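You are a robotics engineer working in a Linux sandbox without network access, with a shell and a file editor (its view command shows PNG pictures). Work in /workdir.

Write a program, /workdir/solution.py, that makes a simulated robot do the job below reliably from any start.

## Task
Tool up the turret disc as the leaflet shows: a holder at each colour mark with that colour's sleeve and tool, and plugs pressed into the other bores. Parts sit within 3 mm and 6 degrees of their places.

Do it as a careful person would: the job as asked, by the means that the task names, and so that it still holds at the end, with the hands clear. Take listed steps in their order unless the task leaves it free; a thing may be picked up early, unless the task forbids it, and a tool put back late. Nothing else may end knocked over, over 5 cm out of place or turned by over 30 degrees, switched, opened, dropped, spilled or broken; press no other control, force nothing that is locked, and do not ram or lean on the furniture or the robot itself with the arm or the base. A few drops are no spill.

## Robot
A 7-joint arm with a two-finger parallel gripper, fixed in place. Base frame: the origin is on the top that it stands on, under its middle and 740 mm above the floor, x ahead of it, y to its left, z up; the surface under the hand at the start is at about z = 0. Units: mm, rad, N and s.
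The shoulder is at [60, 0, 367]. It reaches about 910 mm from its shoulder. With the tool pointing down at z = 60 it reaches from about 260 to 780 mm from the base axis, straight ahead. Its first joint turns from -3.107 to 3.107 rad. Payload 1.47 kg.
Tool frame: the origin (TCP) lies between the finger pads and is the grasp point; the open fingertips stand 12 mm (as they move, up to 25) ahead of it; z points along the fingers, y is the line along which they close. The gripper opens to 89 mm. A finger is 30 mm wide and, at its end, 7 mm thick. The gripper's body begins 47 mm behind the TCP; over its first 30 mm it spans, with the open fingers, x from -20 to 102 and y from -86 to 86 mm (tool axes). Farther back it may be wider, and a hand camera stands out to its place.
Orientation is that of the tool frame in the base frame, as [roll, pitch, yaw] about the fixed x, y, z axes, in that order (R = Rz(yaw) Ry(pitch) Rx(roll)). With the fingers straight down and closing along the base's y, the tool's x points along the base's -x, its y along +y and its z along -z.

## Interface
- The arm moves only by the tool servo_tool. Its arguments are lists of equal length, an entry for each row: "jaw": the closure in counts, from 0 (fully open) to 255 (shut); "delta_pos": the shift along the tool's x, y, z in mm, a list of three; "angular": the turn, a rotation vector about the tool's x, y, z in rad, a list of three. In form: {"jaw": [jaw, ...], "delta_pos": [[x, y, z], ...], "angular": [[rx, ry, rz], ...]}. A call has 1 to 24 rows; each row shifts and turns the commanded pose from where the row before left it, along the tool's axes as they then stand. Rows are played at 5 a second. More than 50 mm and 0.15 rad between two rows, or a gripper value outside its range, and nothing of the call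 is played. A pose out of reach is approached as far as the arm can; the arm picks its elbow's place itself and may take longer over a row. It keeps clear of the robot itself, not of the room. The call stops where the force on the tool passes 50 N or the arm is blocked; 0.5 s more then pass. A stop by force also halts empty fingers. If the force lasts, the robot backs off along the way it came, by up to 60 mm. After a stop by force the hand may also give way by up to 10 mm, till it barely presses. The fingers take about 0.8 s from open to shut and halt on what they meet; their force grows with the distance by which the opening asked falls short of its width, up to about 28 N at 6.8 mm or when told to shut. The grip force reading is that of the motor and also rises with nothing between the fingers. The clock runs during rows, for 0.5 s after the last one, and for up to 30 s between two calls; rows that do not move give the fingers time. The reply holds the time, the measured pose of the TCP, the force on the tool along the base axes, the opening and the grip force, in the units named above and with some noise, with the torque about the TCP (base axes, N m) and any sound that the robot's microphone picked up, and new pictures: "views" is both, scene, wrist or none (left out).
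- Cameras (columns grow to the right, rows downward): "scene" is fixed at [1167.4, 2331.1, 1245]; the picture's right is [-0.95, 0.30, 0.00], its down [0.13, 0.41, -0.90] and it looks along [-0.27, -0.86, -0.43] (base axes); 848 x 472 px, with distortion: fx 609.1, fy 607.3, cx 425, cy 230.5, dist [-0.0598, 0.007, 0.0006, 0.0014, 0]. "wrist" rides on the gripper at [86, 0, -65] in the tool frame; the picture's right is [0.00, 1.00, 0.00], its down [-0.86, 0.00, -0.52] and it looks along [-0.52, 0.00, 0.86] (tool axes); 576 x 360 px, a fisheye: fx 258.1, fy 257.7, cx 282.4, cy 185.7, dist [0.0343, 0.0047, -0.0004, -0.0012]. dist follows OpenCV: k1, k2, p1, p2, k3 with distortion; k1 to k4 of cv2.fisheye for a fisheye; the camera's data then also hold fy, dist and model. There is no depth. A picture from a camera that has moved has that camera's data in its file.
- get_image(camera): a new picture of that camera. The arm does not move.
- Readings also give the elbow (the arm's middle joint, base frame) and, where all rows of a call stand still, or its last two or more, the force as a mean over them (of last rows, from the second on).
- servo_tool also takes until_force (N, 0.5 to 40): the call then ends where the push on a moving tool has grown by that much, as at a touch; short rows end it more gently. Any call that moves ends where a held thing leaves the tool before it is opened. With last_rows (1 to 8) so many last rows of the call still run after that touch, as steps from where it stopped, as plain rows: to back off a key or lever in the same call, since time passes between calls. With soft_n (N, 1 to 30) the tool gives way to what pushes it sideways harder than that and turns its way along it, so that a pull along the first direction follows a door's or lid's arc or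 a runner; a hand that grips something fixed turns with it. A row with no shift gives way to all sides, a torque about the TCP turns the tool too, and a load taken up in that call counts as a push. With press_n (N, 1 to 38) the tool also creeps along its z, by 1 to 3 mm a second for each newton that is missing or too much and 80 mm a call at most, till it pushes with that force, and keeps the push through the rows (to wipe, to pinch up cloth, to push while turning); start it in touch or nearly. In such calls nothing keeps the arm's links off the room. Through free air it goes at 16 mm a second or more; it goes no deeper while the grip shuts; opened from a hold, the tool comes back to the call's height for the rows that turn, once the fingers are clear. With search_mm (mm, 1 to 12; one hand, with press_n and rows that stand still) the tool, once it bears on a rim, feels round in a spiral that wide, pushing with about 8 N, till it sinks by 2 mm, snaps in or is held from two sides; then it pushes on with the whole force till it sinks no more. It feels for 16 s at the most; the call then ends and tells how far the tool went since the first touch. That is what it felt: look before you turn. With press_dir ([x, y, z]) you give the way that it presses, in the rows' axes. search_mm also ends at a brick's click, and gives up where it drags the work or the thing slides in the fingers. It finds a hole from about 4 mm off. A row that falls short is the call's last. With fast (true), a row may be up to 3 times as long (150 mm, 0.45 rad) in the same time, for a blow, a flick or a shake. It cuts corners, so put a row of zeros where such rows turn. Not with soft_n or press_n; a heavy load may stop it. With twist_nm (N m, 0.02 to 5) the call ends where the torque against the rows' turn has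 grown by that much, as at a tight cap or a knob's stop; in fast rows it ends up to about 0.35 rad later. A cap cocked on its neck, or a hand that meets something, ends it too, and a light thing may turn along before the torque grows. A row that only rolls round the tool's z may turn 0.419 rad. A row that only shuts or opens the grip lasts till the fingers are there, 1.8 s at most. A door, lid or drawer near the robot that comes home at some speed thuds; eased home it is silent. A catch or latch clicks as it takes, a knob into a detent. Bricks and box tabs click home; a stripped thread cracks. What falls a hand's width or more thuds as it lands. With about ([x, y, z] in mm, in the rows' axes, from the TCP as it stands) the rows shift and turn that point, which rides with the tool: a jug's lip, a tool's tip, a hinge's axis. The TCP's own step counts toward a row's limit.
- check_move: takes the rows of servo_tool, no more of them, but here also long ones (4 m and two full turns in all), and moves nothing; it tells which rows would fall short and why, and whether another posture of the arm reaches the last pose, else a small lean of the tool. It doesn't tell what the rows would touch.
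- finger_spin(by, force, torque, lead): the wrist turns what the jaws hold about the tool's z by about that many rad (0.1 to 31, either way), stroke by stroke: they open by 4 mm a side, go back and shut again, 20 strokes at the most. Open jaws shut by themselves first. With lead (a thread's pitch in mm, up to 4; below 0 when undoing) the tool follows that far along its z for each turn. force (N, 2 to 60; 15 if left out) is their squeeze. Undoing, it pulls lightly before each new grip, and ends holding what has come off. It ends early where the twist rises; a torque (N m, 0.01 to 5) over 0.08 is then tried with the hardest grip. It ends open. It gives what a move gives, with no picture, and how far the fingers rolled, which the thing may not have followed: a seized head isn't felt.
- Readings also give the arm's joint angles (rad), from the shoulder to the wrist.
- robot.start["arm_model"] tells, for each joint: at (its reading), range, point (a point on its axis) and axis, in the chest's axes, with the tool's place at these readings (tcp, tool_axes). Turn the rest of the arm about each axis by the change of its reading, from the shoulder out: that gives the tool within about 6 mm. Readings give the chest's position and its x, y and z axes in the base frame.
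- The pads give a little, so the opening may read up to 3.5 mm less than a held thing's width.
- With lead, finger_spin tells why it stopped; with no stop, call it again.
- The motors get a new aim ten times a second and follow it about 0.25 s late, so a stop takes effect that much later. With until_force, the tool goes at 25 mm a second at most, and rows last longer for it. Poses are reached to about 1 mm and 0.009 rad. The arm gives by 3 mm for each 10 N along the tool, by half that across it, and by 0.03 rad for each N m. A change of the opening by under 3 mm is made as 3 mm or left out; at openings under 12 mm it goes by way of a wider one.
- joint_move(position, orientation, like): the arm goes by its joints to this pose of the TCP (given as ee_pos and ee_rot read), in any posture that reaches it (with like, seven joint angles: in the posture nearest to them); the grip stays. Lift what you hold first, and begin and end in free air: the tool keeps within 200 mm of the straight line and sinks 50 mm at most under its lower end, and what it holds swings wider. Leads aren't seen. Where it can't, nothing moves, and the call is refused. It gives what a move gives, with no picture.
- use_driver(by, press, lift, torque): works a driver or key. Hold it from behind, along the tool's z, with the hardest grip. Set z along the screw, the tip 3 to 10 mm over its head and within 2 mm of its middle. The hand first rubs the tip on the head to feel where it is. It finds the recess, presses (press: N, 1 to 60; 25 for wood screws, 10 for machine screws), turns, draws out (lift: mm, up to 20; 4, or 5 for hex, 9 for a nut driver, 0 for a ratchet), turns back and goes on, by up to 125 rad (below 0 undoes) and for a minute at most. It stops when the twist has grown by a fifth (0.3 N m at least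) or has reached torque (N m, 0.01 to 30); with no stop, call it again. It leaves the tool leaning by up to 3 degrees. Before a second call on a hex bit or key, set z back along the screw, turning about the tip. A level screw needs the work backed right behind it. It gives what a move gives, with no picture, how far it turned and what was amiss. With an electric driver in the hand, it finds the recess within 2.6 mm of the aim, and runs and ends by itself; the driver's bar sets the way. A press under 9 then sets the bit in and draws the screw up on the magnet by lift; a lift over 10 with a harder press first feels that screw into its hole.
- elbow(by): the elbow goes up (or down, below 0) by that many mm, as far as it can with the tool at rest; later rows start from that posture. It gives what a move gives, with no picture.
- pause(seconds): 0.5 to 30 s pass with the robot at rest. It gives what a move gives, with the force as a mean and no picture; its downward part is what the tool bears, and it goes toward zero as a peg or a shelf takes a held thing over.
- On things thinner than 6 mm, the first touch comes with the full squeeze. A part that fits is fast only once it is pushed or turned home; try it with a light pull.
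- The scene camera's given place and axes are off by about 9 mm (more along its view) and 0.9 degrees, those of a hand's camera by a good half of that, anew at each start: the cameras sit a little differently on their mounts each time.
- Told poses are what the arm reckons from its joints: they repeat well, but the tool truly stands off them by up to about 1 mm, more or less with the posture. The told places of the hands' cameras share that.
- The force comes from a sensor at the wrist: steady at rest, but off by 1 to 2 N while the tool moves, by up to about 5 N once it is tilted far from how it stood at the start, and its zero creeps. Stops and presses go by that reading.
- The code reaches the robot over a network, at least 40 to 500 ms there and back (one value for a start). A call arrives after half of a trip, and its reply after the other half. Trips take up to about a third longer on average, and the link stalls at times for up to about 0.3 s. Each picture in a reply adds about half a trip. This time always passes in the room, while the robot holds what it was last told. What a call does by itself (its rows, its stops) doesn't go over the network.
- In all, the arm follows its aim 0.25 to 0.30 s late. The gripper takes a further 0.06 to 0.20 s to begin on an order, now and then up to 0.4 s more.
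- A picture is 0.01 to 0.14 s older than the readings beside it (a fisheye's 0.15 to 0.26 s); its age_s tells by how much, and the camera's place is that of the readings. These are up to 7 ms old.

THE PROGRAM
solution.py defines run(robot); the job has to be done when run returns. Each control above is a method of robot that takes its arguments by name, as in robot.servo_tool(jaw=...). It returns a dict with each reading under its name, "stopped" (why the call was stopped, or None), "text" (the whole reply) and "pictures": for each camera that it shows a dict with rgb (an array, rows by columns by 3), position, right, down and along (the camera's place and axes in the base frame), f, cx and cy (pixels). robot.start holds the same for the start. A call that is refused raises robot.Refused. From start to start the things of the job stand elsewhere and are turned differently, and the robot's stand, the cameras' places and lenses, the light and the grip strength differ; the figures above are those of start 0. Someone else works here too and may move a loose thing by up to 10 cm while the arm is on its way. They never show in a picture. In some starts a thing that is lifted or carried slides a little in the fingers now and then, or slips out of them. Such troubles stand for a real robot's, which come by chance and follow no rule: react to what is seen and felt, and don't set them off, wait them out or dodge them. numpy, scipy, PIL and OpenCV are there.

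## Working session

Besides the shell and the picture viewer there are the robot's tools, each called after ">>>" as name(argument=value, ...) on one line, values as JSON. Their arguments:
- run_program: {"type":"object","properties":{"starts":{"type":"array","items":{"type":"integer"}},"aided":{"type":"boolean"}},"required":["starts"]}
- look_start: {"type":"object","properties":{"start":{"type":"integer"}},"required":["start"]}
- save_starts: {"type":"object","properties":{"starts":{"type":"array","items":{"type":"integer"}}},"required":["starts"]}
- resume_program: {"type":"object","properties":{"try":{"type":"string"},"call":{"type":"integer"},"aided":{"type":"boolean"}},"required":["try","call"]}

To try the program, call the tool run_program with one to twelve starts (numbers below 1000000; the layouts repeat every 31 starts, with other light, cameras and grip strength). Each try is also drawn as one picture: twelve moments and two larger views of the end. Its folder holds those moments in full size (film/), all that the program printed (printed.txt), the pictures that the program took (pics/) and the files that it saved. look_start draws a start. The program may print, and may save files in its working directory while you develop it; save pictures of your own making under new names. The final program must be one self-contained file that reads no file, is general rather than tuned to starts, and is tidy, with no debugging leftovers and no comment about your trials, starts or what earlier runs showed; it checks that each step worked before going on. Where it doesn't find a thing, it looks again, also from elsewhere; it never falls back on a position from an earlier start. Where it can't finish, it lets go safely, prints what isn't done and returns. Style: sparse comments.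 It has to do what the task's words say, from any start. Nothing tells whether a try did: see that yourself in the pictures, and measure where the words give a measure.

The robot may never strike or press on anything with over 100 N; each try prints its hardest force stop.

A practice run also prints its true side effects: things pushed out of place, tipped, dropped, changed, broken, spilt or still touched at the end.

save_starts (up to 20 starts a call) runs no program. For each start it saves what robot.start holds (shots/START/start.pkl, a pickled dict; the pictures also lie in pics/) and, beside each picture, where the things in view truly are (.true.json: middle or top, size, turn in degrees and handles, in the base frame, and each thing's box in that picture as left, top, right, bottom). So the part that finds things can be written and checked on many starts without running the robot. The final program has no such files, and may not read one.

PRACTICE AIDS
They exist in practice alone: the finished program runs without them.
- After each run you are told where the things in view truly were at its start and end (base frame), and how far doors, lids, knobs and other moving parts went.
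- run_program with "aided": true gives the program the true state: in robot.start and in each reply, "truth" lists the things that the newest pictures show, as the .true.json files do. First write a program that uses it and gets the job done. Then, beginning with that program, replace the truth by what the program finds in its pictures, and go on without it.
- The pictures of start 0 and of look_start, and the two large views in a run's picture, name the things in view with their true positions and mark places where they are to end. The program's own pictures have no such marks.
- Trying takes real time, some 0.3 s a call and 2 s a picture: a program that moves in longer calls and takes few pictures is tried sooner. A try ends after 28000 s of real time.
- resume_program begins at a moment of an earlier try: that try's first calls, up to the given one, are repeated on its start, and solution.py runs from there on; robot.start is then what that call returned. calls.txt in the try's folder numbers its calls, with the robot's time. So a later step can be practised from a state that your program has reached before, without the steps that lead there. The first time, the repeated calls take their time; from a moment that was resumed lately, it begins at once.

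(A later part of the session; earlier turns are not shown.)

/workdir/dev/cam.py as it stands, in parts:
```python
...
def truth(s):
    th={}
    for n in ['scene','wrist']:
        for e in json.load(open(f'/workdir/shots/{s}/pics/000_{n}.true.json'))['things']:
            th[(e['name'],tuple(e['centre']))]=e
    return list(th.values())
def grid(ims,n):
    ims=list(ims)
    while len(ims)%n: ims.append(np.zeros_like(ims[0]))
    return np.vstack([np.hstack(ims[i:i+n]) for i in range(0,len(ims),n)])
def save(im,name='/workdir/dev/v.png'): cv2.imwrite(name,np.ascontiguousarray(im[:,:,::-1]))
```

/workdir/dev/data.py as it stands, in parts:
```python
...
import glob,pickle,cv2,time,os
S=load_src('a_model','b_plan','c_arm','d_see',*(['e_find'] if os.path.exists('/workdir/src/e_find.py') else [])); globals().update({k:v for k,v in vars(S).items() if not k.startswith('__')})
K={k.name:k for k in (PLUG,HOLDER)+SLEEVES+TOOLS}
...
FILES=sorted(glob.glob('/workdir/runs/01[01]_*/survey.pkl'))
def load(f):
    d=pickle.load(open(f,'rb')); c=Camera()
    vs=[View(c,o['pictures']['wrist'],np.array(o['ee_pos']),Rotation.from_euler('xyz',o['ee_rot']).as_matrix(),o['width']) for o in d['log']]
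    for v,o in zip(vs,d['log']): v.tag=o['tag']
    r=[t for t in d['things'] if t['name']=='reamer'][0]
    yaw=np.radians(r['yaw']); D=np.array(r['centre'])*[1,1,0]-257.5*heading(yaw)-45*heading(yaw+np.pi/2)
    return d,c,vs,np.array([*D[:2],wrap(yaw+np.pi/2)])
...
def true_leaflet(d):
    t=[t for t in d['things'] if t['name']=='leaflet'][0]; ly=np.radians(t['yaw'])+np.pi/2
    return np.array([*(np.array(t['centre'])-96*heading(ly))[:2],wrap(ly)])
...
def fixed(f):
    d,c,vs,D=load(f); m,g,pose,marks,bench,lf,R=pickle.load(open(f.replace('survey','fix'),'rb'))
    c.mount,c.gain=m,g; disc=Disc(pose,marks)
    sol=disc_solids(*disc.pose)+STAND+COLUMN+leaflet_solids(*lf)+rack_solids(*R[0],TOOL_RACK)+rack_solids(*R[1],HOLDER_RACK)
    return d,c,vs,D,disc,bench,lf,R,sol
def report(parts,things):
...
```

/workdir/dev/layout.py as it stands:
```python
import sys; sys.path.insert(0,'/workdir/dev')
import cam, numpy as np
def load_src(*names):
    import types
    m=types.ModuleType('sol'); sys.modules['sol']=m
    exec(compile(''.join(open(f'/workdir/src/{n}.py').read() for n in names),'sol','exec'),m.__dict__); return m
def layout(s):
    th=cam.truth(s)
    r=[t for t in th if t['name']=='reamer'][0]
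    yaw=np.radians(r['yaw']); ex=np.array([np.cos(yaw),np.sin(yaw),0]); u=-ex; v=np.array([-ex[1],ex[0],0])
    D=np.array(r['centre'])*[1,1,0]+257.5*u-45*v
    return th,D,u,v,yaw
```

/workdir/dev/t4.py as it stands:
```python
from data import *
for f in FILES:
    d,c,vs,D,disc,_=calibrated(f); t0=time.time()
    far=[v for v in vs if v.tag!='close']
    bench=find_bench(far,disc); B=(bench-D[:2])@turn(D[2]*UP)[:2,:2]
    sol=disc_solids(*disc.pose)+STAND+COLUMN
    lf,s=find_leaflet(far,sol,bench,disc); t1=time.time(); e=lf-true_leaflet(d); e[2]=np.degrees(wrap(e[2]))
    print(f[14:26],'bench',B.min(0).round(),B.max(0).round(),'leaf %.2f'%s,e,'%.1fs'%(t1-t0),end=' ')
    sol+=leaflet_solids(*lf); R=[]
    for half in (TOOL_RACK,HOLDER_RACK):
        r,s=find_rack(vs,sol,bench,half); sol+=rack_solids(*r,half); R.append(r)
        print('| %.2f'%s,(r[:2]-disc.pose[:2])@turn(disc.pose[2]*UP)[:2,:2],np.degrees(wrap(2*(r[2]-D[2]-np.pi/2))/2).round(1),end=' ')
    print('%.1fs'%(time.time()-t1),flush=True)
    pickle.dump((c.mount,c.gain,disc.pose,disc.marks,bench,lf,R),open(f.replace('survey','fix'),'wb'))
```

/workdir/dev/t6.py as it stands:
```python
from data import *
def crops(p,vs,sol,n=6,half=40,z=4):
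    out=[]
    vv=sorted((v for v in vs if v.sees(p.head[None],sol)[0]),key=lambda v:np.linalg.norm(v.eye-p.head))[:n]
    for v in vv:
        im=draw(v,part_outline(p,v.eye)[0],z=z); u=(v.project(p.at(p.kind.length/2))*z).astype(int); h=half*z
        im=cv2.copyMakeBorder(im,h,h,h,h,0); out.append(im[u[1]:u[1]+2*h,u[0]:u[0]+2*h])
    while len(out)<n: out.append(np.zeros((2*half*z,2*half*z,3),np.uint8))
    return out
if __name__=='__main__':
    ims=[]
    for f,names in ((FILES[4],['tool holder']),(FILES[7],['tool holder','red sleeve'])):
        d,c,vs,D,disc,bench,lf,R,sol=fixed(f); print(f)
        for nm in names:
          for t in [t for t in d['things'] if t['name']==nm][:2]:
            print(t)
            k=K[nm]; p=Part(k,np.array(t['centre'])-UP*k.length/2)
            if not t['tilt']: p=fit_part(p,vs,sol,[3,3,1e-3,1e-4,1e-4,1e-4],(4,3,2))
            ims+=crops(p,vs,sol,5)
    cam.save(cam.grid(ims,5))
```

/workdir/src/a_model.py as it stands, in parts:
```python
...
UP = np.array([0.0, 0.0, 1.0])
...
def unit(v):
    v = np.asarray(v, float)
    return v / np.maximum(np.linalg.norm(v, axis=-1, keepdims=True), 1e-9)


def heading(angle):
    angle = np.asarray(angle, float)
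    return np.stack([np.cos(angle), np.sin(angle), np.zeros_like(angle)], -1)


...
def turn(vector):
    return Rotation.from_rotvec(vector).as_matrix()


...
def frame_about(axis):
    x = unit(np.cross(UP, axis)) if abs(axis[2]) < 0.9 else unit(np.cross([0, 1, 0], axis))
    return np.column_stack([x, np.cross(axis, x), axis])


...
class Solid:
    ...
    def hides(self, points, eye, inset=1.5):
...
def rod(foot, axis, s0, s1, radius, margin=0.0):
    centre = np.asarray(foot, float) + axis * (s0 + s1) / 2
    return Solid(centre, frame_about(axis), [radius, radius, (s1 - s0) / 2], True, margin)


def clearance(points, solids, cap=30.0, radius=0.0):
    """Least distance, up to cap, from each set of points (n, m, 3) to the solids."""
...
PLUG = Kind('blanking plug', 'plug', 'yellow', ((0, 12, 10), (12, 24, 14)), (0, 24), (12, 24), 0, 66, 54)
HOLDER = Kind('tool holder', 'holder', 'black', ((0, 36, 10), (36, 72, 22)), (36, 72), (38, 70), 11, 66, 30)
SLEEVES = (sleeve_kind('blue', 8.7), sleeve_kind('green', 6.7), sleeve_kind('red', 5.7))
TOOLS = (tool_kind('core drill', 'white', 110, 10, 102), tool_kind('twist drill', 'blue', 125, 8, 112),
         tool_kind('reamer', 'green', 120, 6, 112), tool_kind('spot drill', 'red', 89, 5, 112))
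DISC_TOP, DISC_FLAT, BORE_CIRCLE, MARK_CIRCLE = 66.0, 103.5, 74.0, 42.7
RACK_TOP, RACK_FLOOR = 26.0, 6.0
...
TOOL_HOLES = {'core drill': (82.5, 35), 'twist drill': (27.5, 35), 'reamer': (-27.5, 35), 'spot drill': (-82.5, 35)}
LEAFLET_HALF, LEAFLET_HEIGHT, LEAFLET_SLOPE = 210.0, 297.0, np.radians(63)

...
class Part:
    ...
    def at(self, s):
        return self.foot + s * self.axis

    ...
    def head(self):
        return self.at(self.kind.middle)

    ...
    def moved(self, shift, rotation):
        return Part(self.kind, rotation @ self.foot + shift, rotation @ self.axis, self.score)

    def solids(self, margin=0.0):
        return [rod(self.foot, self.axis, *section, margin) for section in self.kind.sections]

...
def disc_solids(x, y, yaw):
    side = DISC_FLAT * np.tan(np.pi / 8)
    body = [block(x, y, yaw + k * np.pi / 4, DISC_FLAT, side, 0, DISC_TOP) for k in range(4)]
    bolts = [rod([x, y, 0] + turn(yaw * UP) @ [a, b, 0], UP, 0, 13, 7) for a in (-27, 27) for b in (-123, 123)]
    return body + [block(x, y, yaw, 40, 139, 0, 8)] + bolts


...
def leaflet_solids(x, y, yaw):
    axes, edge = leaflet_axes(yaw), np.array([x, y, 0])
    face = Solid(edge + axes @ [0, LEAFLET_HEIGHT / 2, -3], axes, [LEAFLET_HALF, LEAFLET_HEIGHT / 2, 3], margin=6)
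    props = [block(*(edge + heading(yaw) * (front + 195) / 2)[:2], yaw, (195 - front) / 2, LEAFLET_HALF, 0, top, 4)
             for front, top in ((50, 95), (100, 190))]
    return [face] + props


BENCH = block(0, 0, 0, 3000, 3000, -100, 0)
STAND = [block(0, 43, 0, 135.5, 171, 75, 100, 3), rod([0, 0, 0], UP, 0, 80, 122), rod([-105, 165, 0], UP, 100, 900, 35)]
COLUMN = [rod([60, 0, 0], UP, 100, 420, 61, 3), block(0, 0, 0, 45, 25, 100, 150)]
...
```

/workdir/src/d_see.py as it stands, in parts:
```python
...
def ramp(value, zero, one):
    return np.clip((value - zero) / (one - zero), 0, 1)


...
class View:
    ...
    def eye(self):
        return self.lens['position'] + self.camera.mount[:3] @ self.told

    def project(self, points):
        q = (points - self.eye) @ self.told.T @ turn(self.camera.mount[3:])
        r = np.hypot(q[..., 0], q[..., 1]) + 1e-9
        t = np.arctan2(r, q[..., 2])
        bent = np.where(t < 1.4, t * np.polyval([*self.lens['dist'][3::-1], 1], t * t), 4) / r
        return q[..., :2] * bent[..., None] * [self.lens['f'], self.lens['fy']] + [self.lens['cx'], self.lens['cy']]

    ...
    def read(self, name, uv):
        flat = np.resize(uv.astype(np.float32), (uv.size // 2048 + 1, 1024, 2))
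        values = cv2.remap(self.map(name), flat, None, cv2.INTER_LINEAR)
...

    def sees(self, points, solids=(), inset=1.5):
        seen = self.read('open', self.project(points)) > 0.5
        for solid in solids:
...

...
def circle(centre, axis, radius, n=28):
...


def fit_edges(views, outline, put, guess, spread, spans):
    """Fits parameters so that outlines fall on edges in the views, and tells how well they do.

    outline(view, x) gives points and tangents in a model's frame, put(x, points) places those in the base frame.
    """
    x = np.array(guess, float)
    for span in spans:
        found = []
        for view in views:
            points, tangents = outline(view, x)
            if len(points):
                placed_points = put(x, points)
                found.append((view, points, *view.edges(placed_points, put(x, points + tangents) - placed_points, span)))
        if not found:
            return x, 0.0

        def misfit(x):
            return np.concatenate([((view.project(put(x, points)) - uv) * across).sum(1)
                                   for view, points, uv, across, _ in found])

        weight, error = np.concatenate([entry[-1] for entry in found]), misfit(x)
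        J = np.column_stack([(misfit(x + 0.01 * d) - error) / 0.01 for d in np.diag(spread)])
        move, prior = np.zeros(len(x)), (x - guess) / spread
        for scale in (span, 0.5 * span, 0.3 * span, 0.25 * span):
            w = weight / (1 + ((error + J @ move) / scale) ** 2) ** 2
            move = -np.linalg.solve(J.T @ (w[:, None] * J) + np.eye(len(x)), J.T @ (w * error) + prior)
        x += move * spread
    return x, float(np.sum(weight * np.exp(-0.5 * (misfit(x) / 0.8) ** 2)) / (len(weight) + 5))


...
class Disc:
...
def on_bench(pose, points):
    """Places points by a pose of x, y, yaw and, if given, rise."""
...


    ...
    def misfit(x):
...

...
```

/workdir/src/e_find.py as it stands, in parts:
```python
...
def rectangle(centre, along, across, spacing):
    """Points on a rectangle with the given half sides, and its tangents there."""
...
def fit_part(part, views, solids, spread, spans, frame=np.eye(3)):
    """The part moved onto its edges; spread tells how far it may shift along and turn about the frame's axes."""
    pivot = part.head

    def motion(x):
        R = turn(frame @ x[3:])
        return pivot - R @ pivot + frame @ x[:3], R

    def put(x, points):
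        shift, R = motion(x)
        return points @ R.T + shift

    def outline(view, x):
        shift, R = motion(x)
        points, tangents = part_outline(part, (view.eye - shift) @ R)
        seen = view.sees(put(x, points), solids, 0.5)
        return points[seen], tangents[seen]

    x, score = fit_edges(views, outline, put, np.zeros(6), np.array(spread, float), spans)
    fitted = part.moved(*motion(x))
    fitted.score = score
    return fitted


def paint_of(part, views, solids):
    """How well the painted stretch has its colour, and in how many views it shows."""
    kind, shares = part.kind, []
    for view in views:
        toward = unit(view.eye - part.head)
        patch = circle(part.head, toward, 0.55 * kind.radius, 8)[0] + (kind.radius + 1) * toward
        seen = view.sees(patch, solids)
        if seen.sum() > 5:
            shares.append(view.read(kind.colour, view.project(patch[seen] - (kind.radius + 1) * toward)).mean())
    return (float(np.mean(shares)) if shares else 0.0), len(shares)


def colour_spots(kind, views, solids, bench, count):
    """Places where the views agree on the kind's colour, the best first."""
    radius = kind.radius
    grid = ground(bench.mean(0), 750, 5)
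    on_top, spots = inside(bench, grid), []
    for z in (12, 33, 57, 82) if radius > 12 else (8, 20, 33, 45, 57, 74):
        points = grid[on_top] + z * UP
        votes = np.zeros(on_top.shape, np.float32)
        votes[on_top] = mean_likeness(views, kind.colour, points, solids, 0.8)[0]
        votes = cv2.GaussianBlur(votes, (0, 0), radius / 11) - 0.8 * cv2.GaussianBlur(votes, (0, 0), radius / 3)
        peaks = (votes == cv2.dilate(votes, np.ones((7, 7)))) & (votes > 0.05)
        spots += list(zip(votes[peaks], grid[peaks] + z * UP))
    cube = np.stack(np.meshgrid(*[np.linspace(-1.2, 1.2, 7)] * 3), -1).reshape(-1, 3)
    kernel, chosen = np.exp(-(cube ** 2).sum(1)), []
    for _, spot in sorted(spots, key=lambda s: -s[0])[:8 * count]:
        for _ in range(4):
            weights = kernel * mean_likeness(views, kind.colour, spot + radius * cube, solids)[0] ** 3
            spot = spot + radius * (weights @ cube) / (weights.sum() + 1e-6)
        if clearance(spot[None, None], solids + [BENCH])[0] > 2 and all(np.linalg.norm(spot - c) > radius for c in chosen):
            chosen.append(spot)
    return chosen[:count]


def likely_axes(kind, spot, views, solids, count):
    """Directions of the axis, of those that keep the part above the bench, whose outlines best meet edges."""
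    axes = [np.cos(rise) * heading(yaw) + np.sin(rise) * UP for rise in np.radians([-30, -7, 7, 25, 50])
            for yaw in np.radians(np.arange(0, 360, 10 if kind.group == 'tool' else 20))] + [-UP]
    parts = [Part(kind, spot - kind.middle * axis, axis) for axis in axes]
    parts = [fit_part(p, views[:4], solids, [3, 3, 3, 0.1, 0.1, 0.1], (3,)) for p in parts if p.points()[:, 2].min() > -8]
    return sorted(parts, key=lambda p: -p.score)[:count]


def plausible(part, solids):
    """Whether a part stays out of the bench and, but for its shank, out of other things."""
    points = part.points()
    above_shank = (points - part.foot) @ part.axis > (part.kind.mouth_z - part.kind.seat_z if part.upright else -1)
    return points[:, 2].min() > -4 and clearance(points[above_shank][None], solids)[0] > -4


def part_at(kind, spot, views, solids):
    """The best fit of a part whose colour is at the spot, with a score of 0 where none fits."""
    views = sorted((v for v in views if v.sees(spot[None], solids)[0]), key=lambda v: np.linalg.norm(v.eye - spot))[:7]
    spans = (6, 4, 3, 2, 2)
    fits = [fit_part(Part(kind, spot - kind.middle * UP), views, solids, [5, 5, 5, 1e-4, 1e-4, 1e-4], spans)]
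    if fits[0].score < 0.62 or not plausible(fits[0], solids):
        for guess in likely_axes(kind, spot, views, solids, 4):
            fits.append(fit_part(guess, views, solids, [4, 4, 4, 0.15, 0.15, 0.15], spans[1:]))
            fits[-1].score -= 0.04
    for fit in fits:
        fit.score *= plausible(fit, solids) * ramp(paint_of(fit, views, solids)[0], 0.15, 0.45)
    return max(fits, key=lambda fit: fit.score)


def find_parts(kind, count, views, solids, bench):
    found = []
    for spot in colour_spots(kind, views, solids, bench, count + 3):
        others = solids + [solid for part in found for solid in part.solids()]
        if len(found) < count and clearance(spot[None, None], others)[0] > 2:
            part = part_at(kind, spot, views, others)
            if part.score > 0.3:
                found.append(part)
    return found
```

View /workdir/dev/v.png

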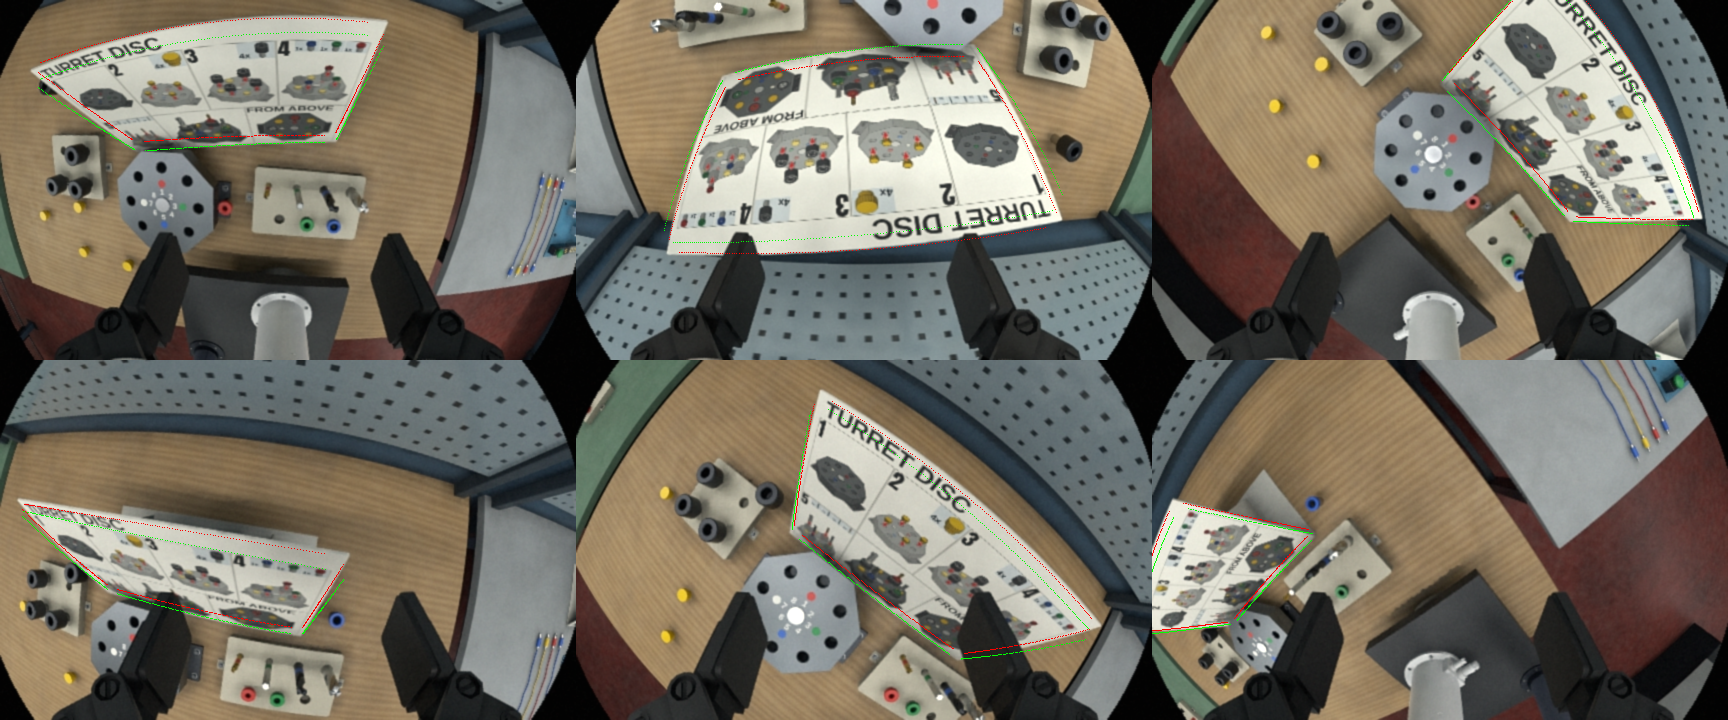

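```bash
cd /workdir/dev && cat > t8.py <<'E'
from data import *
for f in FILES:
    d=pickle.load(open(f,'rb'))
    print(f[14:26],[(t['size'],t['foot_top_z']) for t in d['things'] if t['name']=='leaflet'],[ (t['name'],t['centre']) for t in d['things'] if t['name']=='blue sleeve'],len(d['things']))
print([t['size'] for s in range(31) for t in cam.truth(s) if t['name']=='leaflet'])
E
python3 t8.py
```

```text
010_start2/s [([420.0, 193.0, 265.0], [0.0, 265.0])] [('blue sleeve', [160.0, -143.0, 25.0])] 16
010_start7/s [([420.0, 193.0, 265.0], [0.0, 265.0])] [('blue sleeve', [243.0, -90.0, 25.0])] 16
011_start13/ [([420.0, 193.0, 265.0], [0.0, 265.0])] [('blue sleeve', [36.0, -415.0, 19.0])] 16
011_start17/ [([420.0, 193.0, 265.0], [0.0, 265.0])] [('blue sleeve', [108.0, -165.0, 25.0])] 16
011_start21/ [([420.0, 193.0, 265.0], [0.0, 265.0])] [('blue sleeve', [243.0, -90.0, 25.0])] 16
011_start23/ [([420.0, 193.0, 265.0], [0.0, 265.0])] [('blue sleeve', [-129.0, -144.0, 25.0])] 16
011_start31/ [([420.0, 193.0, 265.0], [0.0, 265.0])] [('blue sleeve', [179.0, -165.0, 25.0])] 16
011_start34/ [([420.0, 193.0, 265.0], [0.0, 265.0])] [('blue sleeve', [10.0, -193.0, 25.0])] 16
011_start36/ [([420.0, 193.0, 265.0], [0.0, 265.0])] [('blue sleeve', [60.0, -193.0, 25.0])] 16
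011_start40/ [([420.0, 193.0, 265.0], [0.0, 265.0])] [('blue sleeve', [60.0, -193.0, 25.0])] 16
011_start47/ [([420.0, 193.0, 265.0], [0.0, 265.0])] [('blue sleeve', [-90.0, -243.0, 25.0])] 16
011_start51/ [([420.0, 193.0, 265.0], [0.0, 265.0])] [('blue sleeve', [74.0, -301.0, 19.0])] 16
[[420.0, 193.0, 265.0], [420.0, 193.0, 265.0], [420.0, 193.0, 265.0], [420.0, 193.0, 265.0], [420.0, 193.0, 265.0], [420.0, 193.0, 265.0], [420.0, 193.0, 265.0], [420.0, 193.0, 265.0], [420.0, 193.0, 265.0], [420.0, 193.0, 265.0], [420.0, 193.0, 265.0], [420.0, 193.0, 265.0], [420.0, 193.0, 265.0], [420.0, 193.0, 265.0], [420.0, 193.0, 265.0], [420.0, 193.0, 265.0]]
```

```bash
cd /workdir/dev && cat > t7.py <<'E'
from data import *
for f in FILES:
    d,c,vs,D,disc,bench,lf,R,sol=fixed(f); T=true_leaflet(d)
    sol=disc_solids(*disc.pose)+STAND+COLUMN
    pts,tan=rectangle(np.array([0,0,.5]),np.array([0,1.,0]),np.array([0,0,.5]),0.03)
    def put(x,p):
        q=np.stack([x[6]+p[:,2]*x[3],p[:,1]*x[5],p[:,2]*x[4]+0],-1); return on_bench(x[:3],q)
    def outline(v,x):
        s=v.sees(put(x,pts),sol); return pts[s],tan[s]*0.004
    best=None
    for back in (125,135,145,155):
        x,s=fit_edges(vs,outline,put,np.r_[T,back,265,210,0],np.array([6,6,.04,10,5,3,.001]),(6,4,3,2,2))
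        if best is None or s>best[0]: best=(s,x)
    s,x=best; print(f[14:26],'%.2f'%s,(x[:2]-T[:2])@turn(T[2]*UP)[:2,:2],np.degrees(x[2]-T[2]).round(1),x[3:6])
E
python3 t7.py
```

```text
010_start2/s 0.61 [2.99 1.01] 0.1 [148.92 265.3  211.77]
010_start7/s 0.70 [-0.24 -1.46] 0.1 [152.75 264.49 211.5 ]
011_start13/ 0.71 [-0.24  0.85] 0.3 [151.45 265.19 211.7 ]
011_start17/ 0.70 [1.01 0.22] 0.1 [152.4  266.58 211.68]
011_start21/ 0.70 [ 0.11 -0.96] 0.5 [153.1  264.43 211.94]
011_start23/ 0.70 [0.42 0.88] 0.4 [149.87 267.46 210.78]
011_start31/ 0.66 [1.6  0.26] 0.5 [150.38 265.54 211.91]
011_start34/ 0.64 [ 1.7  -2.05] -0.2 [149.53 265.48 212.42]
011_start36/ 0.64 [-0.16 -0.25] 0.3 [150.   266.39 211.42]
011_start40/ 0.66 [1.69 0.14] 0.3 [149.06 264.41 212.52]
011_start47/ 0.70 [-0.72 -1.19] -0.1 [150.15 268.01 210.9 ]
011_start51/ 0.68 [2.08 1.24] -0.2 [149.7  264.23 212.24]
```

```bash
cd /workdir && python3 - <<'E'
import re
p='src/a_model.py'; s=open(p).read()
s=s.replace("LEAFLET_HALF, LEAFLET_HEIGHT, LEAFLET_SLOPE = 210.0, 297.0, np.radians(63)","LEAFLET_HALF, LEAFLET_HEIGHT, LEAFLET_SLOPE = 211.5, 305.0, np.radians(60.3)")
s=s.replace("""[LEAFLET_HALF, LEAFLET_HEIGHT / 2, 3], margin=6)""","""[LEAFLET_HALF, LEAFLET_HEIGHT / 2, 3], margin=4)""")
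s=s.replace("""(195 - front) / 2, LEAFLET_HALF, 0, top, 4)
             for front, top in ((50, 95), (100, 190))]""","""(195 - front) / 2, 160, 0, top, 4)
             for front, top in ((5, 3), (60, 100), (115, 195))]""")
open(p,'w').write(s)
E
cd dev; export OMP_NUM_THREADS=1; python3 t4.py; cat > t7.py <<'E'
from data import *
d,c,vs,D,disc,bench,lf,R,sol=fixed(FILES[7])
k=K['red sleeve']
spot=colour_spots(k,vs,sol,bench,4)[0]
views = sorted((v for v in vs if v.sees(spot[None], sol)[0]), key=lambda v: np.linalg.norm(v.eye - spot))[:7]
for g in likely_axes(k,spot,views,sol,8):
    p=fit_part(g, views, sol, [4, 4, 4, 0.15, 0.15, 0.15], (4,3,2,2))
    print(g.axis,'%.2f'%g.score,p.at(19),p.axis,'%.2f'%p.score,plausible(p,sol),paint_of(p,views,sol))
E
python3 t7.py
```

```text
010_start2/s bench [-412. -644.] [468. 652.] leaf 0.57 [ 1.07 -0.86  0.06] 3.8s | 0.81 [   9.5  -284.07] 0.2 | 0.65 [ 49.5 258.2] 0.4 3.1s
010_start7/s bench [-411. -654.] [469. 650.] leaf 0.59 [ 0.95 -1.2   0.04] 3.2s | 0.80 [  10.31 -284.34] 0.2 | 0.68 [ 50.1  258.97] 0.3 2.5s
011_start13/ bench [-413. -651.] [467. 653.] leaf 0.62 [ 1.04 -0.13  0.29] 3.0s | 0.78 [  10.15 -283.37] 0.1 | 0.66 [ 49.38 258.99] -0.1 2.7s
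011_start17/ bench [-412. -656.] [470. 657.] leaf 0.70 [ 0.9  -0.41  0.1 ] 3.5s | 0.66 [  10.48 -283.34] 0.3 | 0.69 [ 49.61 259.18] -0.0 2.8s
011_start21/ bench [-412. -653.] [460. 651.] leaf 0.73 [ 0.23 -1.01  0.45] 3.4s | 0.77 [  10.3  -283.13] -0.0 | 0.65 [ 49.88 259.2 ] 0.3 2.8s
011_start23/ bench [-412. -649.] [464. 658.] leaf 0.70 [ 0.78 -1.    0.35] 3.3s | 0.77 [   9.8  -283.75] 0.1 | 0.70 [ 49.59 259.41] 0.1 2.8s
011_start31/ bench [-413. -655.] [464. 652.] leaf 0.74 [ 0.71 -0.4   0.46] 3.5s | 0.80 [  10.05 -283.89] 0.1 | 0.65 [ 50.12 258.76] 0.4 3.0s
011_start34/ bench [-412. -653.] [468. 651.] leaf 0.68 [-1.02 -0.21 -0.46] 3.5s | 0.75 [   9.96 -283.09] -0.0 | 0.73 [ 49.76 258.73] 0.0 2.9s
011_start36/ bench [-413. -651.] [467. 653.] leaf 0.69 [0.39 1.42 0.05] 3.2s | 0.79 [  10.19 -283.68] 0.1 | 0.64 [ 49.77 258.39] 0.2 2.7s
011_start40/ bench [-413. -651.] [459. 653.] leaf 0.57 [0.78 0.33 0.19] 3.4s | 0.79 [   9.71 -283.28] 0.0 | 0.73 [ 49.4  259.19] 0.2 2.9s
011_start47/ bench [-405. -653.] [467. 651.] leaf 0.75 [-0.64  0.85 -0.22] 3.9s | 0.76 [  10.29 -283.56] -0.0 | 0.68 [ 49.51 259.14] 0.0 3.2s
011_start51/ bench [-413. -650.] [463. 651.] leaf 0.68 [ 0.69  0.44 -0.03] 3.5s | 0.74 [  10.61 -283.43] 0.1 | 0.72 [ 49.69 259.12] 0.4 2.9s
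[-0.87 -0.27  0.41] 0.43 [ 193.4  -187.45    8.23] [-0.89 -0.16  0.43] 0.47 False (0.6339552402496338, 6)
[-0.88  0.03  0.48] 0.41 [ 192.77 -192.14    8.32] [-0.84  0.04  0.54] 0.51 False (0.5856202840805054, 6)
[-0.85  0.3   0.43] 0.41 [ 193.32 -196.53    9.66] [-0.85  0.29  0.44] 0.44 False (0.6163536310195923, 6)
[ 0.98 -0.04  0.19] 0.41 [ 163.4  -190.66   12.14] [ 1.   -0.04  0.06] 0.51 False (0.5438445806503296, 6)
[ 0.83 -0.   -0.56] 0.36 [ 168.83 -191.08   23.98] [ 0.81 -0.03 -0.58] 0.43 False (0.5503847599029541, 6)
[-0.94 -0.32  0.11] 0.35 [ 194.91 -186.58   11.33] [-0.91 -0.32  0.27] 0.43 True (0.6591641306877136, 6)
[ 0.91  0.37 -0.17] 0.35 [ 168.35 -196.01   18.14] [ 0.89  0.37 -0.26] 0.43 False (0.6213178634643555, 6)
[ 0.93 -0.35  0.14] 0.34 [ 169.44 -188.06    8.75] [ 0.92 -0.2   0.33] 0.50 False (0.658685028553009, 6)
```

```bash
cd /workdir && python3 - <<'E'
p='src/e_find.py'; s=open(p).read()
a=s.index('def paint_of'); b=s.index('def colour_spots')
s=s[:a]+'''def paint_of(part, views, solids):
    """How much more of its colour the painted stretch has than its surroundings, and in how many views it shows."""
    kind, shares = part.kind, []
    s0, s1 = kind.painted
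    bodies = [rod(part.foot, part.axis, max(a, s0), min(b, s1), r) for a, b, r in kind.sections if b > s0]
    ticks = np.linspace(-1.25, 1.25, 15) * np.hypot(kind.radius, (s1 - s0) / 2)
    plane = np.stack(np.meshgrid(ticks, ticks, [0]), -1).reshape(-1, 3)
    for view in views:
        toward = unit(view.eye - part.head)
        rays = part.head + plane @ frame_about(toward).T - view.eye
        share = 1.2 * kind.radius / np.linalg.norm(part.head - view.eye)
        seen = view.sees(view.eye + (1 - share) * rays, solids)
        painted = np.any([body.hides(view.eye + 2 * rays, view.eye, 0) for body in bodies], 0)
        if (view.eye - part.at(s0)) @ part.axis < 0 < s0:
            painted &= ~rod(part.foot, part.axis, 0, s0, kind.sections[0][2]).hides(view.eye + 2 * rays, view.eye, 0)
        if (seen & painted).sum() > 0.4 * painted.sum() and (seen & ~painted).any():
            colour = view.read(kind.colour, view.project(view.eye + rays))
            shares.append(colour[seen & painted].mean() - colour[seen & ~painted].mean())
    return (float(np.mean(shares)) if shares else 0.0), len(shares)


'''+s[b:]
a=s.index('def likely_axes')
s=s[:a]+'''def plausible(part, solids):
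    """Whether a part rests on something and, but for its shank, stays out of other things."""
    points = part.points()
    above_shank = (points - part.foot) @ part.axis > (part.kind.mouth_z - part.kind.seat_z if part.upright else -1)
    return (points[:, 2].min() > -5 and clearance(points[None], solids + [BENCH])[0] < 4
            and clearance(points[above_shank][None], solids)[0] > -4)


def settled(part, solids):
    """An upright part at the height of what it stands on or in."""
    ring = circle(part.foot * [1, 1, 0], UP, 9, 8)[0][:, None]
    levels = [z for z in (0, 4, 8, RACK_TOP, DISC_TOP) if np.abs(clearance(ring + z * UP, solids + [BENCH])).min() < 0.5]
    levels += [RACK_FLOOR] * (RACK_TOP in levels) + [part.kind.seat_z] * (DISC_TOP in levels)
    rise = min((z - part.foot[2] for z in levels), key=abs, default=0.0)
    return part.moved(rise * UP * (abs(rise) < 5), np.eye(3))


def judged(part, views, solids):
    """The part with a score that also reckons with its colour and its footing."""
    paint = paint_of(part, views, solids)[0]
    coloured = 1.0 if part.kind.colour == 'white' else ramp(paint, 0.08, 0.3)
    return Part(part.kind, part.foot, part.axis, (part.score + 0.25 * paint) * coloured * plausible(part, solids))


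def nearest_views(spot, views, solids, count=7):
    return sorted((v for v in views if v.sees(spot[None], solids)[0]), key=lambda v: np.linalg.norm(v.eye - spot))[:count]


def upright_at(kind, spot, views, solids):
    part = fit_part(Part(kind, spot - kind.middle * UP), views, solids, [5, 5, 5, 0, 0, 0], (6, 4, 3, 2))
    return judged(fit_part(settled(part, solids), views, solids, [2, 2, 0, 0, 0, 0], (2, 2)), views, solids)


def toppled_at(kind, spot, views, solids):
    """The best fit of a part that lies, leans or stands on its head."""
    axes = [np.cos(rise) * heading(yaw) + np.sin(rise) * UP for rise in np.radians([-30, -7, 7, 25, 50])
            for yaw in np.radians(np.arange(0, 360, 8 if kind.group == 'tool' else 15))] + [-UP]
    parts = [Part(kind, spot - kind.middle * axis, axis) for axis in axes]
    lowest = [part.points()[:, 2].min() for part in parts]
    parts = [part.moved(-z * UP * (z < 8), np.eye(3)) for part, z in zip(parts, lowest) if z > -8]
    for keep, size, spans in ((14, 0.05, (4,)), (4, 0.1, (4, 3)), (1, 0.1, (3, 2, 2))):
        fits = [fit_part(part, views[:4 if keep > 9 else 7], solids, [4, 4, 2, size, size, size], spans) for part in parts]
        parts = sorted((judged(fit, views[:5], solids) for fit in fits), key=lambda part: -part.score)[:keep]
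    return parts[0]


def part_at(kind, spot, views, solids):
    """The best fit of a part whose colour is at the spot."""
    views = nearest_views(spot, views, solids)
    upright = upright_at(kind, spot, views, solids)
    if upright.score > 0.72:
        return upright
    toppled = toppled_at(kind, spot, views, solids)
    return toppled if toppled.score > upright.score + 0.04 else upright


def find_parts(kind, count, views, solids, bench):
    found = []
    for spot in colour_spots(kind, views, solids, bench, count + 3):
        others = solids + [solid for part in found for solid in part.solids()]
        if len(found) < count and clearance(spot[None, None], others)[0] > 2:
            part = part_at(kind, spot, views, others)
            if part.score > 0.4:
                found.append(part)
    return found


def find_racked_tools(kinds, rack, views, solids):
    """The tools that stand in the rack, whichever way round that is."""
    choices = []
    for yaw in (rack[2], rack[2] + np.pi):
        spots = [on_bench([*rack[:2], yaw], np.array([*TOOL_HOLES[kind.name], RACK_FLOOR + kind.middle])) for kind in kinds]
        choices.append([upright_at(kind, spot, nearest_views(spot, views, solids), solids) for kind, spot in zip(kinds, spots)])
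    return [tool for tool in max(choices, key=lambda tools: sum(tool.score for tool in tools)) if tool.score > 0.3]
'''
open(p,'w').write(s)
p='src/d_see.py'; s=open(p).read()
s=s.replace("""    x = np.array(guess, float)
    for span""","""    x, spread = np.array(guess, float), np.maximum(spread, 1e-5)
    for span""")
s=s.replace("J = np.column_stack([(misfit(x + 0.01 * d) - error) / 0.01 for d in np.diag(spread)])","J = np.column_stack([(misfit(x + 0.01 * d) - error) / 0.01 if d.max() > 1e-5 else 0 * error for d in np.diag(spread)])")
open(p,'w').write(s)
p='src/e_find.py'; s=open(p).read()
s=s.replace("np.zeros(6), np.array(spread, float), spans)","np.zeros(6), spread, spans)")
open(p,'w').write(s)
E
cd dev; cat > t5.py <<'E'
from data import *
for f in FILES[int(sys.argv[1])::2]:
    d,c,vs,D,disc,bench,lf,R,sol=fixed(f); print(f[14:26]); t0=time.time()
    ps=find_racked_tools(TOOLS,R[0],vs,sol); sol=sol+[s for p in ps for s in p.solids()]
    print('   ',len(ps),report(ps,d['things']),'%.1fs'%(time.time()-t0),flush=True)
    for kinds,n in (([HOLDER],4),([PLUG],4),(SLEEVES,1)):
        t0=time.time(); pp=[]
        for kind in kinds:
            ps=find_parts(kind,n,vs,sol,bench); sol=sol+[s for p in ps for s in p.solids()]; pp+=ps
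        print('   ',len(pp),report(pp,d['things']),'%.1fs'%(time.time()-t0),flush=True)
E
export OMP_NUM_THREADS=1; (python3 t5.py 0 > f1.txt 2>&1 &); python3 t5.py 1 > f2.txt 2>&1; sleep 5; cat f1.txt f2.txt
```

```text
010_start2/s
    4 core d 0.65 [ 1.4 -1.5  0. ] t0/0 | twist  0.69 [ 0.  -1.2 -0.5] t0/0 | reamer 0.91 [-0.2 -1.4  0. ] t0/0 | spot d 0.86 [-0.1 -1.3 -0.5] t0/0 0.9s
    4 tool h 0.84 [-0.7  1.1  0. ] t0/0 | tool h 0.85 [0.3 1.3 0. ] t0/0 | tool h 0.80 [-0.7  1.   0. ] t0/0 | tool h 0.84 [-0.2  0.8  0. ] t0/0 8.0s
    4 blanki 1.00 [-0.9 -0.4  0. ] t0/0 | blanki 0.99 [-1.  -0.6  0. ] t0/0 | blanki 0.95 [-1.2  1.2  0. ] t0/0 | blanki 0.98 [-0.2 -0.2  0. ] t0/0 9.9s
    3 blue s 0.88 [ 0.5 -1.4  0. ] t0/0 | green  0.97 [ 0.3 -1.1  0. ] t0/0 | red sl 0.91 [-0.6 -0.8  0. ] t0/0 24.2s
011_start13/
    4 core d 0.71 [0.6 1.4 0. ] t0/0 | twist  0.60 [ 0.9  0.7 -0.5] t0/0 | reamer 0.93 [0.7 1.  0. ] t0/0 | spot d 0.81 [ 0.3  0.8 -0.5] t0/0 0.8s
    4 tool h 0.87 [1.6 0.7 0. ] t0/0 | tool h 0.83 [1.7 0.6 0. ] t0/0 | tool h 0.86 [1.5 0.7 0. ] t0/0 | tool h 0.86 [0.9 0.9 0. ] t0/0 7.2s
    4 blanki 1.02 [1.8 1.6 0. ] t0/0 | blanki 1.00 [1.  1.5 0. ] t0/0 | blanki 0.99 [1.4 0.8 0. ] t0/0 | blanki 0.97 [1.9 0.8 0. ] t0/0 8.4s
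    3 blue s 0.91 [2.  1.1 0. ] t0/0 | green  1.01 [1.7 0.6 0. ] t0/0 | red sl 1.02 [1.7 0.8 0. ] t0/0 23.0s
011_start21/
    4 core d 0.68 [-0.3 -0.6  0. ] t0/0 | twist  0.48 [-0.3  0.3 -0.5] t0/0 | reamer 0.87 [ 0.4 -0.9  0. ] t0/0 | spot d 0.79 [ 0.4 -1.  -0.5] t0/0 0.9s
    4 tool h 0.83 [ 0.6 -0.5  0. ] t0/0 | tool h 0.78 [1.2 0.2 0. ] t0/0 | tool h 0.82 [ 0.9 -0.1  0. ] t0/0 | tool h 0.83 [ 1.  -0.3  0. ] t0/0 7.8s
    4 blanki 0.96 [-0.   0.5  0. ] t0/0 | blanki 1.05 [ 0.  -0.4  0. ] t0/0 | blanki 0.99 [ 0.1 -0.2  0. ] t0/0 | blanki 1.03 [ 0.1 -0.   0. ] t0/0 8.3s
    3 blue s 0.75 [ 0.5 -0.3  0. ] t0/0 | green  0.91 [0.5 0.4 0. ] t0/0 | red sl 0.83 [-0.3  1.   0.4] t85/84 25.0s
011_start31/
    4 core d 0.81 [1.1 0.5 0. ] t0/0 | twist  0.59 [ 0.7  0.8 -0.5] t0/0 | reamer 0.96 [0.9 0.5 0. ] t0/0 | spot d 0.88 [ 0.6  0.4 -0.5] t0/0 0.8s
    4 tool h 0.92 [1.1 1.1 0. ] t0/0 | tool h 0.91 [1.4 0.8 0. ] t0/0 | tool h 0.88 [0.9 0.5 0. ] t0/0 | tool h 0.88 [1.3 0.4 0. ] t0/0 7.4s
    4 blanki 1.05 [1.2 0.5 0. ] t0/0 | blanki 1.01 [1.  0.2 0. ] t0/0 | blanki 1.01 [ 1. -0.  0.] t0/0 | blanki 1.02 [0.8 0.7 0. ] t0/0 9.1s
    3 blue s 0.89 [1.2 0.7 0. ] t0/0 | green  0.98 [1.2 0.8 0. ] t0/0 | red sl 0.90 [1.8 1.5 0.2] t86/84 29.4s
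011_start36/
    4 core d 0.71 [1.5 0.9 0. ] t0/0 | twist  0.60 [ 0.7  1.3 -0.5] t0/0 | reamer 0.93 [0.5 0.9 0. ] t0/0 | spot d 0.84 [ 0.2  0.9 -0.5] t0/0 0.8s
    4 tool h 0.84 [0.4 0.7 0. ] t0/0 | tool h 0.76 [ 2.   0.6 -6. ] t0/0 | tool h 0.75 [ 1.2  0.4 -6. ] t0/0 | tool h 0.81 [0.1 0.3 0. ] t0/0 8.0s
    4 blanki 1.03 [0.4 0.8 0. ] t0/0 | blanki 1.02 [0.5 1.2 0. ] t0/0 | blanki 0.98 [-0.7  0.6  0. ] t0/0 | blanki 0.95 [-0.2  0.6  0. ] t0/0 9.6s
    3 blue s 0.81 [0.3 0.7 0. ] t0/0 | green  0.95 [-0.1  0.9  0. ] t0/0 | red sl 0.94 [0.5 0.8 0. ] t0/0 24.1s
011_start47/
    3 core d 0.64 [-0.9  0.9  0. ] t0/0 | reamer 0.87 [-0.7  0.9  0. ] t0/0 | spot d 0.80 [-1.2  0.7 -0.5] t0/0 0.9s
    4 tool h 0.90 [-0.7  1.5  0. ] t0/0 | tool h 0.79 [-1.5  0.7  0. ] t0/0 | tool h 0.86 [-1.3  0.9  0. ] t0/0 | tool h 0.82 [-1.1  0.9  0. ] t0/0 8.2s
    4 blanki 0.98 [-0.7  0.9  0. ] t0/0 | blanki 0.98 [-0.6  0.9  0. ] t0/0 | blanki 0.98 [-0.8  0.6  0. ] t0/0 | blanki 0.99 [-1.1  1.2  0. ] t0/0 9.1s
    3 blue s 0.87 [-1.2  0.4  0. ] t0/0 | green  0.96 [-1.2  0.4  0. ] t0/0 | red sl 0.81 [-1.9  0.3 -1.6] t85/84 27.2s
010_start7/s
    4 core d 0.70 [ 1.3 -1.5  0. ] t0/0 | twist  0.65 [ 1.3 -1.7 -0.5] t0/0 | reamer 0.90 [ 1.1 -1.6  0. ] t0/0 | spot d 0.86 [ 0.8 -1.5 -0.5] t0/0 0.9s
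    4 tool h 0.78 [ 1.   0.2 -6. ] t0/0 | tool h 0.83 [ 0.6 -1.2  0. ] t0/0 | tool h 0.85 [-0.5 -1.3  0. ] t0/0 | tool h 0.85 [ 0.8 -1.1  0. ] t0/0 7.2s
    4 blanki 0.97 [ 0.4 -0.9  0. ] t0/0 | blanki 0.97 [-0.1 -1.   0. ] t0/0 | blanki 1.04 [ 0.5 -1.   0. ] t0/0 | blanki 1.02 [ 0.3 -1.   0. ] t0/0 7.6s
    3 blue s 0.89 [ 1.6 -0.5  0. ] t0/0 | green  0.96 [ 1.3 -1.   0. ] t0/0 | red sl 0.89 [ 0.8 -1.   0. ] t0/0 20.6s
011_start17/
    4 core d 0.71 [ 0.7 -0.3  0. ] t0/0 | twist  0.62 [ 0.2 -1.4 -0.5] t0/0 | reamer 0.86 [ 0.6 -0.6  0. ] t0/0 | spot d 0.77 [ 0.2 -1.1 -0.5] t0/0 0.7s
    4 tool h 0.83 [ 1.3 -0.   0. ] t0/0 | tool h 0.79 [ 2.2 -0.5  0. ] t0/0 | tool h 0.83 [ 0.7 -0.   0. ] t0/0 | tool h 0.82 [ 1.2 -0.9  0. ] t0/0 7.7s
    4 blanki 0.97 [ 0.6 -0.5  0. ] t0/0 | blanki 0.99 [1.2 0.3 0. ] t0/0 | blanki 0.94 [ 1.2 -0.   0. ] t0/0 | blanki 0.97 [1.3 0.4 0. ] t0/0 8.8s
    3 blue s 0.71 [2.2 0.5 0. ] t0/0 | green  0.84 [1.4 0.7 0. ] t0/0 | red sl 0.88 [ 1.1 -0.   0. ] t0/0 27.8s
011_start23/
    3 core d 0.68 [ 0.  -0.5  0. ] t0/0 | reamer 0.87 [ 0.7 -1.9  0. ] t0/0 | spot d 0.74 [ 0.4 -1.6 -0.5] t0/0 0.8s
    4 tool h 0.82 [ 0.6 -1.4  0. ] t0/0 | tool h 0.84 [0.7 0.5 0. ] t0/0 | tool h 0.85 [ 0.9 -1.   0. ] t0/0 | tool h 0.87 [ 0.4 -0.6  0. ] t0/0 7.5s
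    4 blanki 0.99 [ 0.2 -0.9  0. ] t0/0 | blanki 1.04 [ 0.8 -0.8  0. ] t0/0 | blanki 1.03 [ 0.5 -1.1  0. ] t0/0 | blanki 1.01 [ 0.8 -0.9  0. ] t0/0 8.6s
    3 blue s 0.93 [-0.1 -1.2  0. ] t0/0 | green  0.96 [-0.3 -2.2  0. ] t0/0 | red sl 0.87 [ 1.6 -0.7  0.6] t68/67 25.3s
011_start34/
    4 core d 0.63 [-0.7  0.2  0. ] t0/0 | twist  0.40 [-1.7  1.  -0.5] t0/0 | reamer 0.76 [-1.3  0.2  0. ] t0/0 | spot d 0.57 [-1.7  0.4 -0.5] t0/0 0.7s
    4 tool h 0.69 [ 0.6  1.  -6. ] t0/0 | tool h 0.67 [-0.7 -0.7  0. ] t0/0 | tool h 0.72 [-0.3  0.1  0. ] t0/0 | tool h 0.65 [-0.5 -0.2 -6. ] t0/0 17.6s
    4 blanki 0.92 [-1.8 -0.1  0. ] t0/0 | blanki 0.92 [-1.8  0.2  0. ] t0/0 | blanki 0.94 [-1.3  0.2  0. ] t0/0 | blanki 0.96 [-1.9  0.3  0. ] t0/0 8.7s
    3 blue s 0.71 [-0.8 -0.1  0. ] t0/0 | green  0.81 [-1.7  0.2  0. ] t0/0 | red sl 0.80 [-2.7 -0.3 -1.6] t79/84 31.6s
011_start40/
    4 core d 0.68 [ 1.1 -0.1  0. ] t0/0 | twist  0.70 [ 2.   0.6 -0.5] t0/0 | reamer 0.93 [1.3 0.4 0. ] t0/0 | spot d 0.86 [ 1.3  0.5 -0.5] t0/0 0.8s
    4 tool h 0.82 [0.4 2.1 0. ] t0/0 | tool h 0.81 [0.8 2.  0. ] t0/0 | tool h 0.87 [1.2 1.5 0. ] t0/0 | tool h 0.84 [0.9 2.3 0. ] t0/0 7.7s
    4 blanki 1.01 [0.8 1.6 0. ] t0/0 | blanki 1.00 [1.1 0.8 0. ] t0/0 | blanki 1.02 [0.9 1.1 0. ] t0/0 | blanki 1.01 [0.9 1.1 0. ] t0/0 9.2s
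    3 blue s 0.86 [1.3 0.3 0. ] t0/0 | green  0.95 [1.3 0.7 0. ] t0/0 | red sl 0.98 [0.9 0.5 0. ] t0/0 23.2s
011_start51/
    4 core d 0.85 [0.1 0.8 0. ] t0/0 | twist  0.78 [ 0.2  0.5 -0.5] t0/0 | reamer 0.97 [0.3 0.4 0. ] t0/0 | spot d 0.95 [ 0.   0.5 -0.5] t0/0 0.7s
    4 tool h 0.89 [-0.3  1.2  0. ] t0/0 | tool h 0.91 [-0.3  1.1  0. ] t0/0 | tool h 0.89 [-0.3  0.8  0. ] t0/0 | tool h 0.86 [0.1 0.5 0. ] t0/0 7.6s
    4 blanki 1.01 [0.5 0.8 0. ] t0/0 | blanki 1.04 [0.4 0.9 0. ] t0/0 | blanki 0.98 [0.6 0.3 0. ] t0/0 | blanki 1.06 [0.3 0.4 0. ] t0/0 8.9s
    3 blue s 0.99 [-0.4  1.1  0. ] t0/0 | green  0.99 [0.8 1.1 0. ] t0/0 | red sl 1.04 [0.6 1.2 0. ] t0/0 22.6s
```

```bash
cd /workdir/dev && cat > t7.py <<'E'
from t6 import *
ims=[]
for f,nm in ((FILES[5],'twist drill'),(FILES[7],'twist drill'),(FILES[7],'core drill'),(FILES[7],'spot drill')):
    d,c,vs,D,disc,bench,lf,R,sol=fixed(f)
    t=[t for t in d['things'] if t['name']==nm][0]; k=K[nm]; p=Part(k,np.array(t['centre'])-UP*k.length/2)
    p=fit_part(p,vs,sol,[3,3,0,0,0,0],(4,3,2)); print(p.score,[round(paint_of(p,[v],sol)[0],2) for v in nearest_views(p.head,vs,sol)])
    ims+=crops(p,vs,sol,5,50,3)
cam.save(cam.grid(ims,5))
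E
python3 t7.py
```

```text
0.6018154771747274 [0.1, 0.55, 0.25, 0.0, 0.03, 0.14, 0.18]
0.49009781903614646 [0.01, 0.19, 0.12, 0.14, 0.18]
0.6339151284977143 [-0.0, -0.07, -0.19, -0.01]
0.6693959902238759 [0.53, 0.53, 0.48, 0.04, 0.05, 0.06, 0.07]
```

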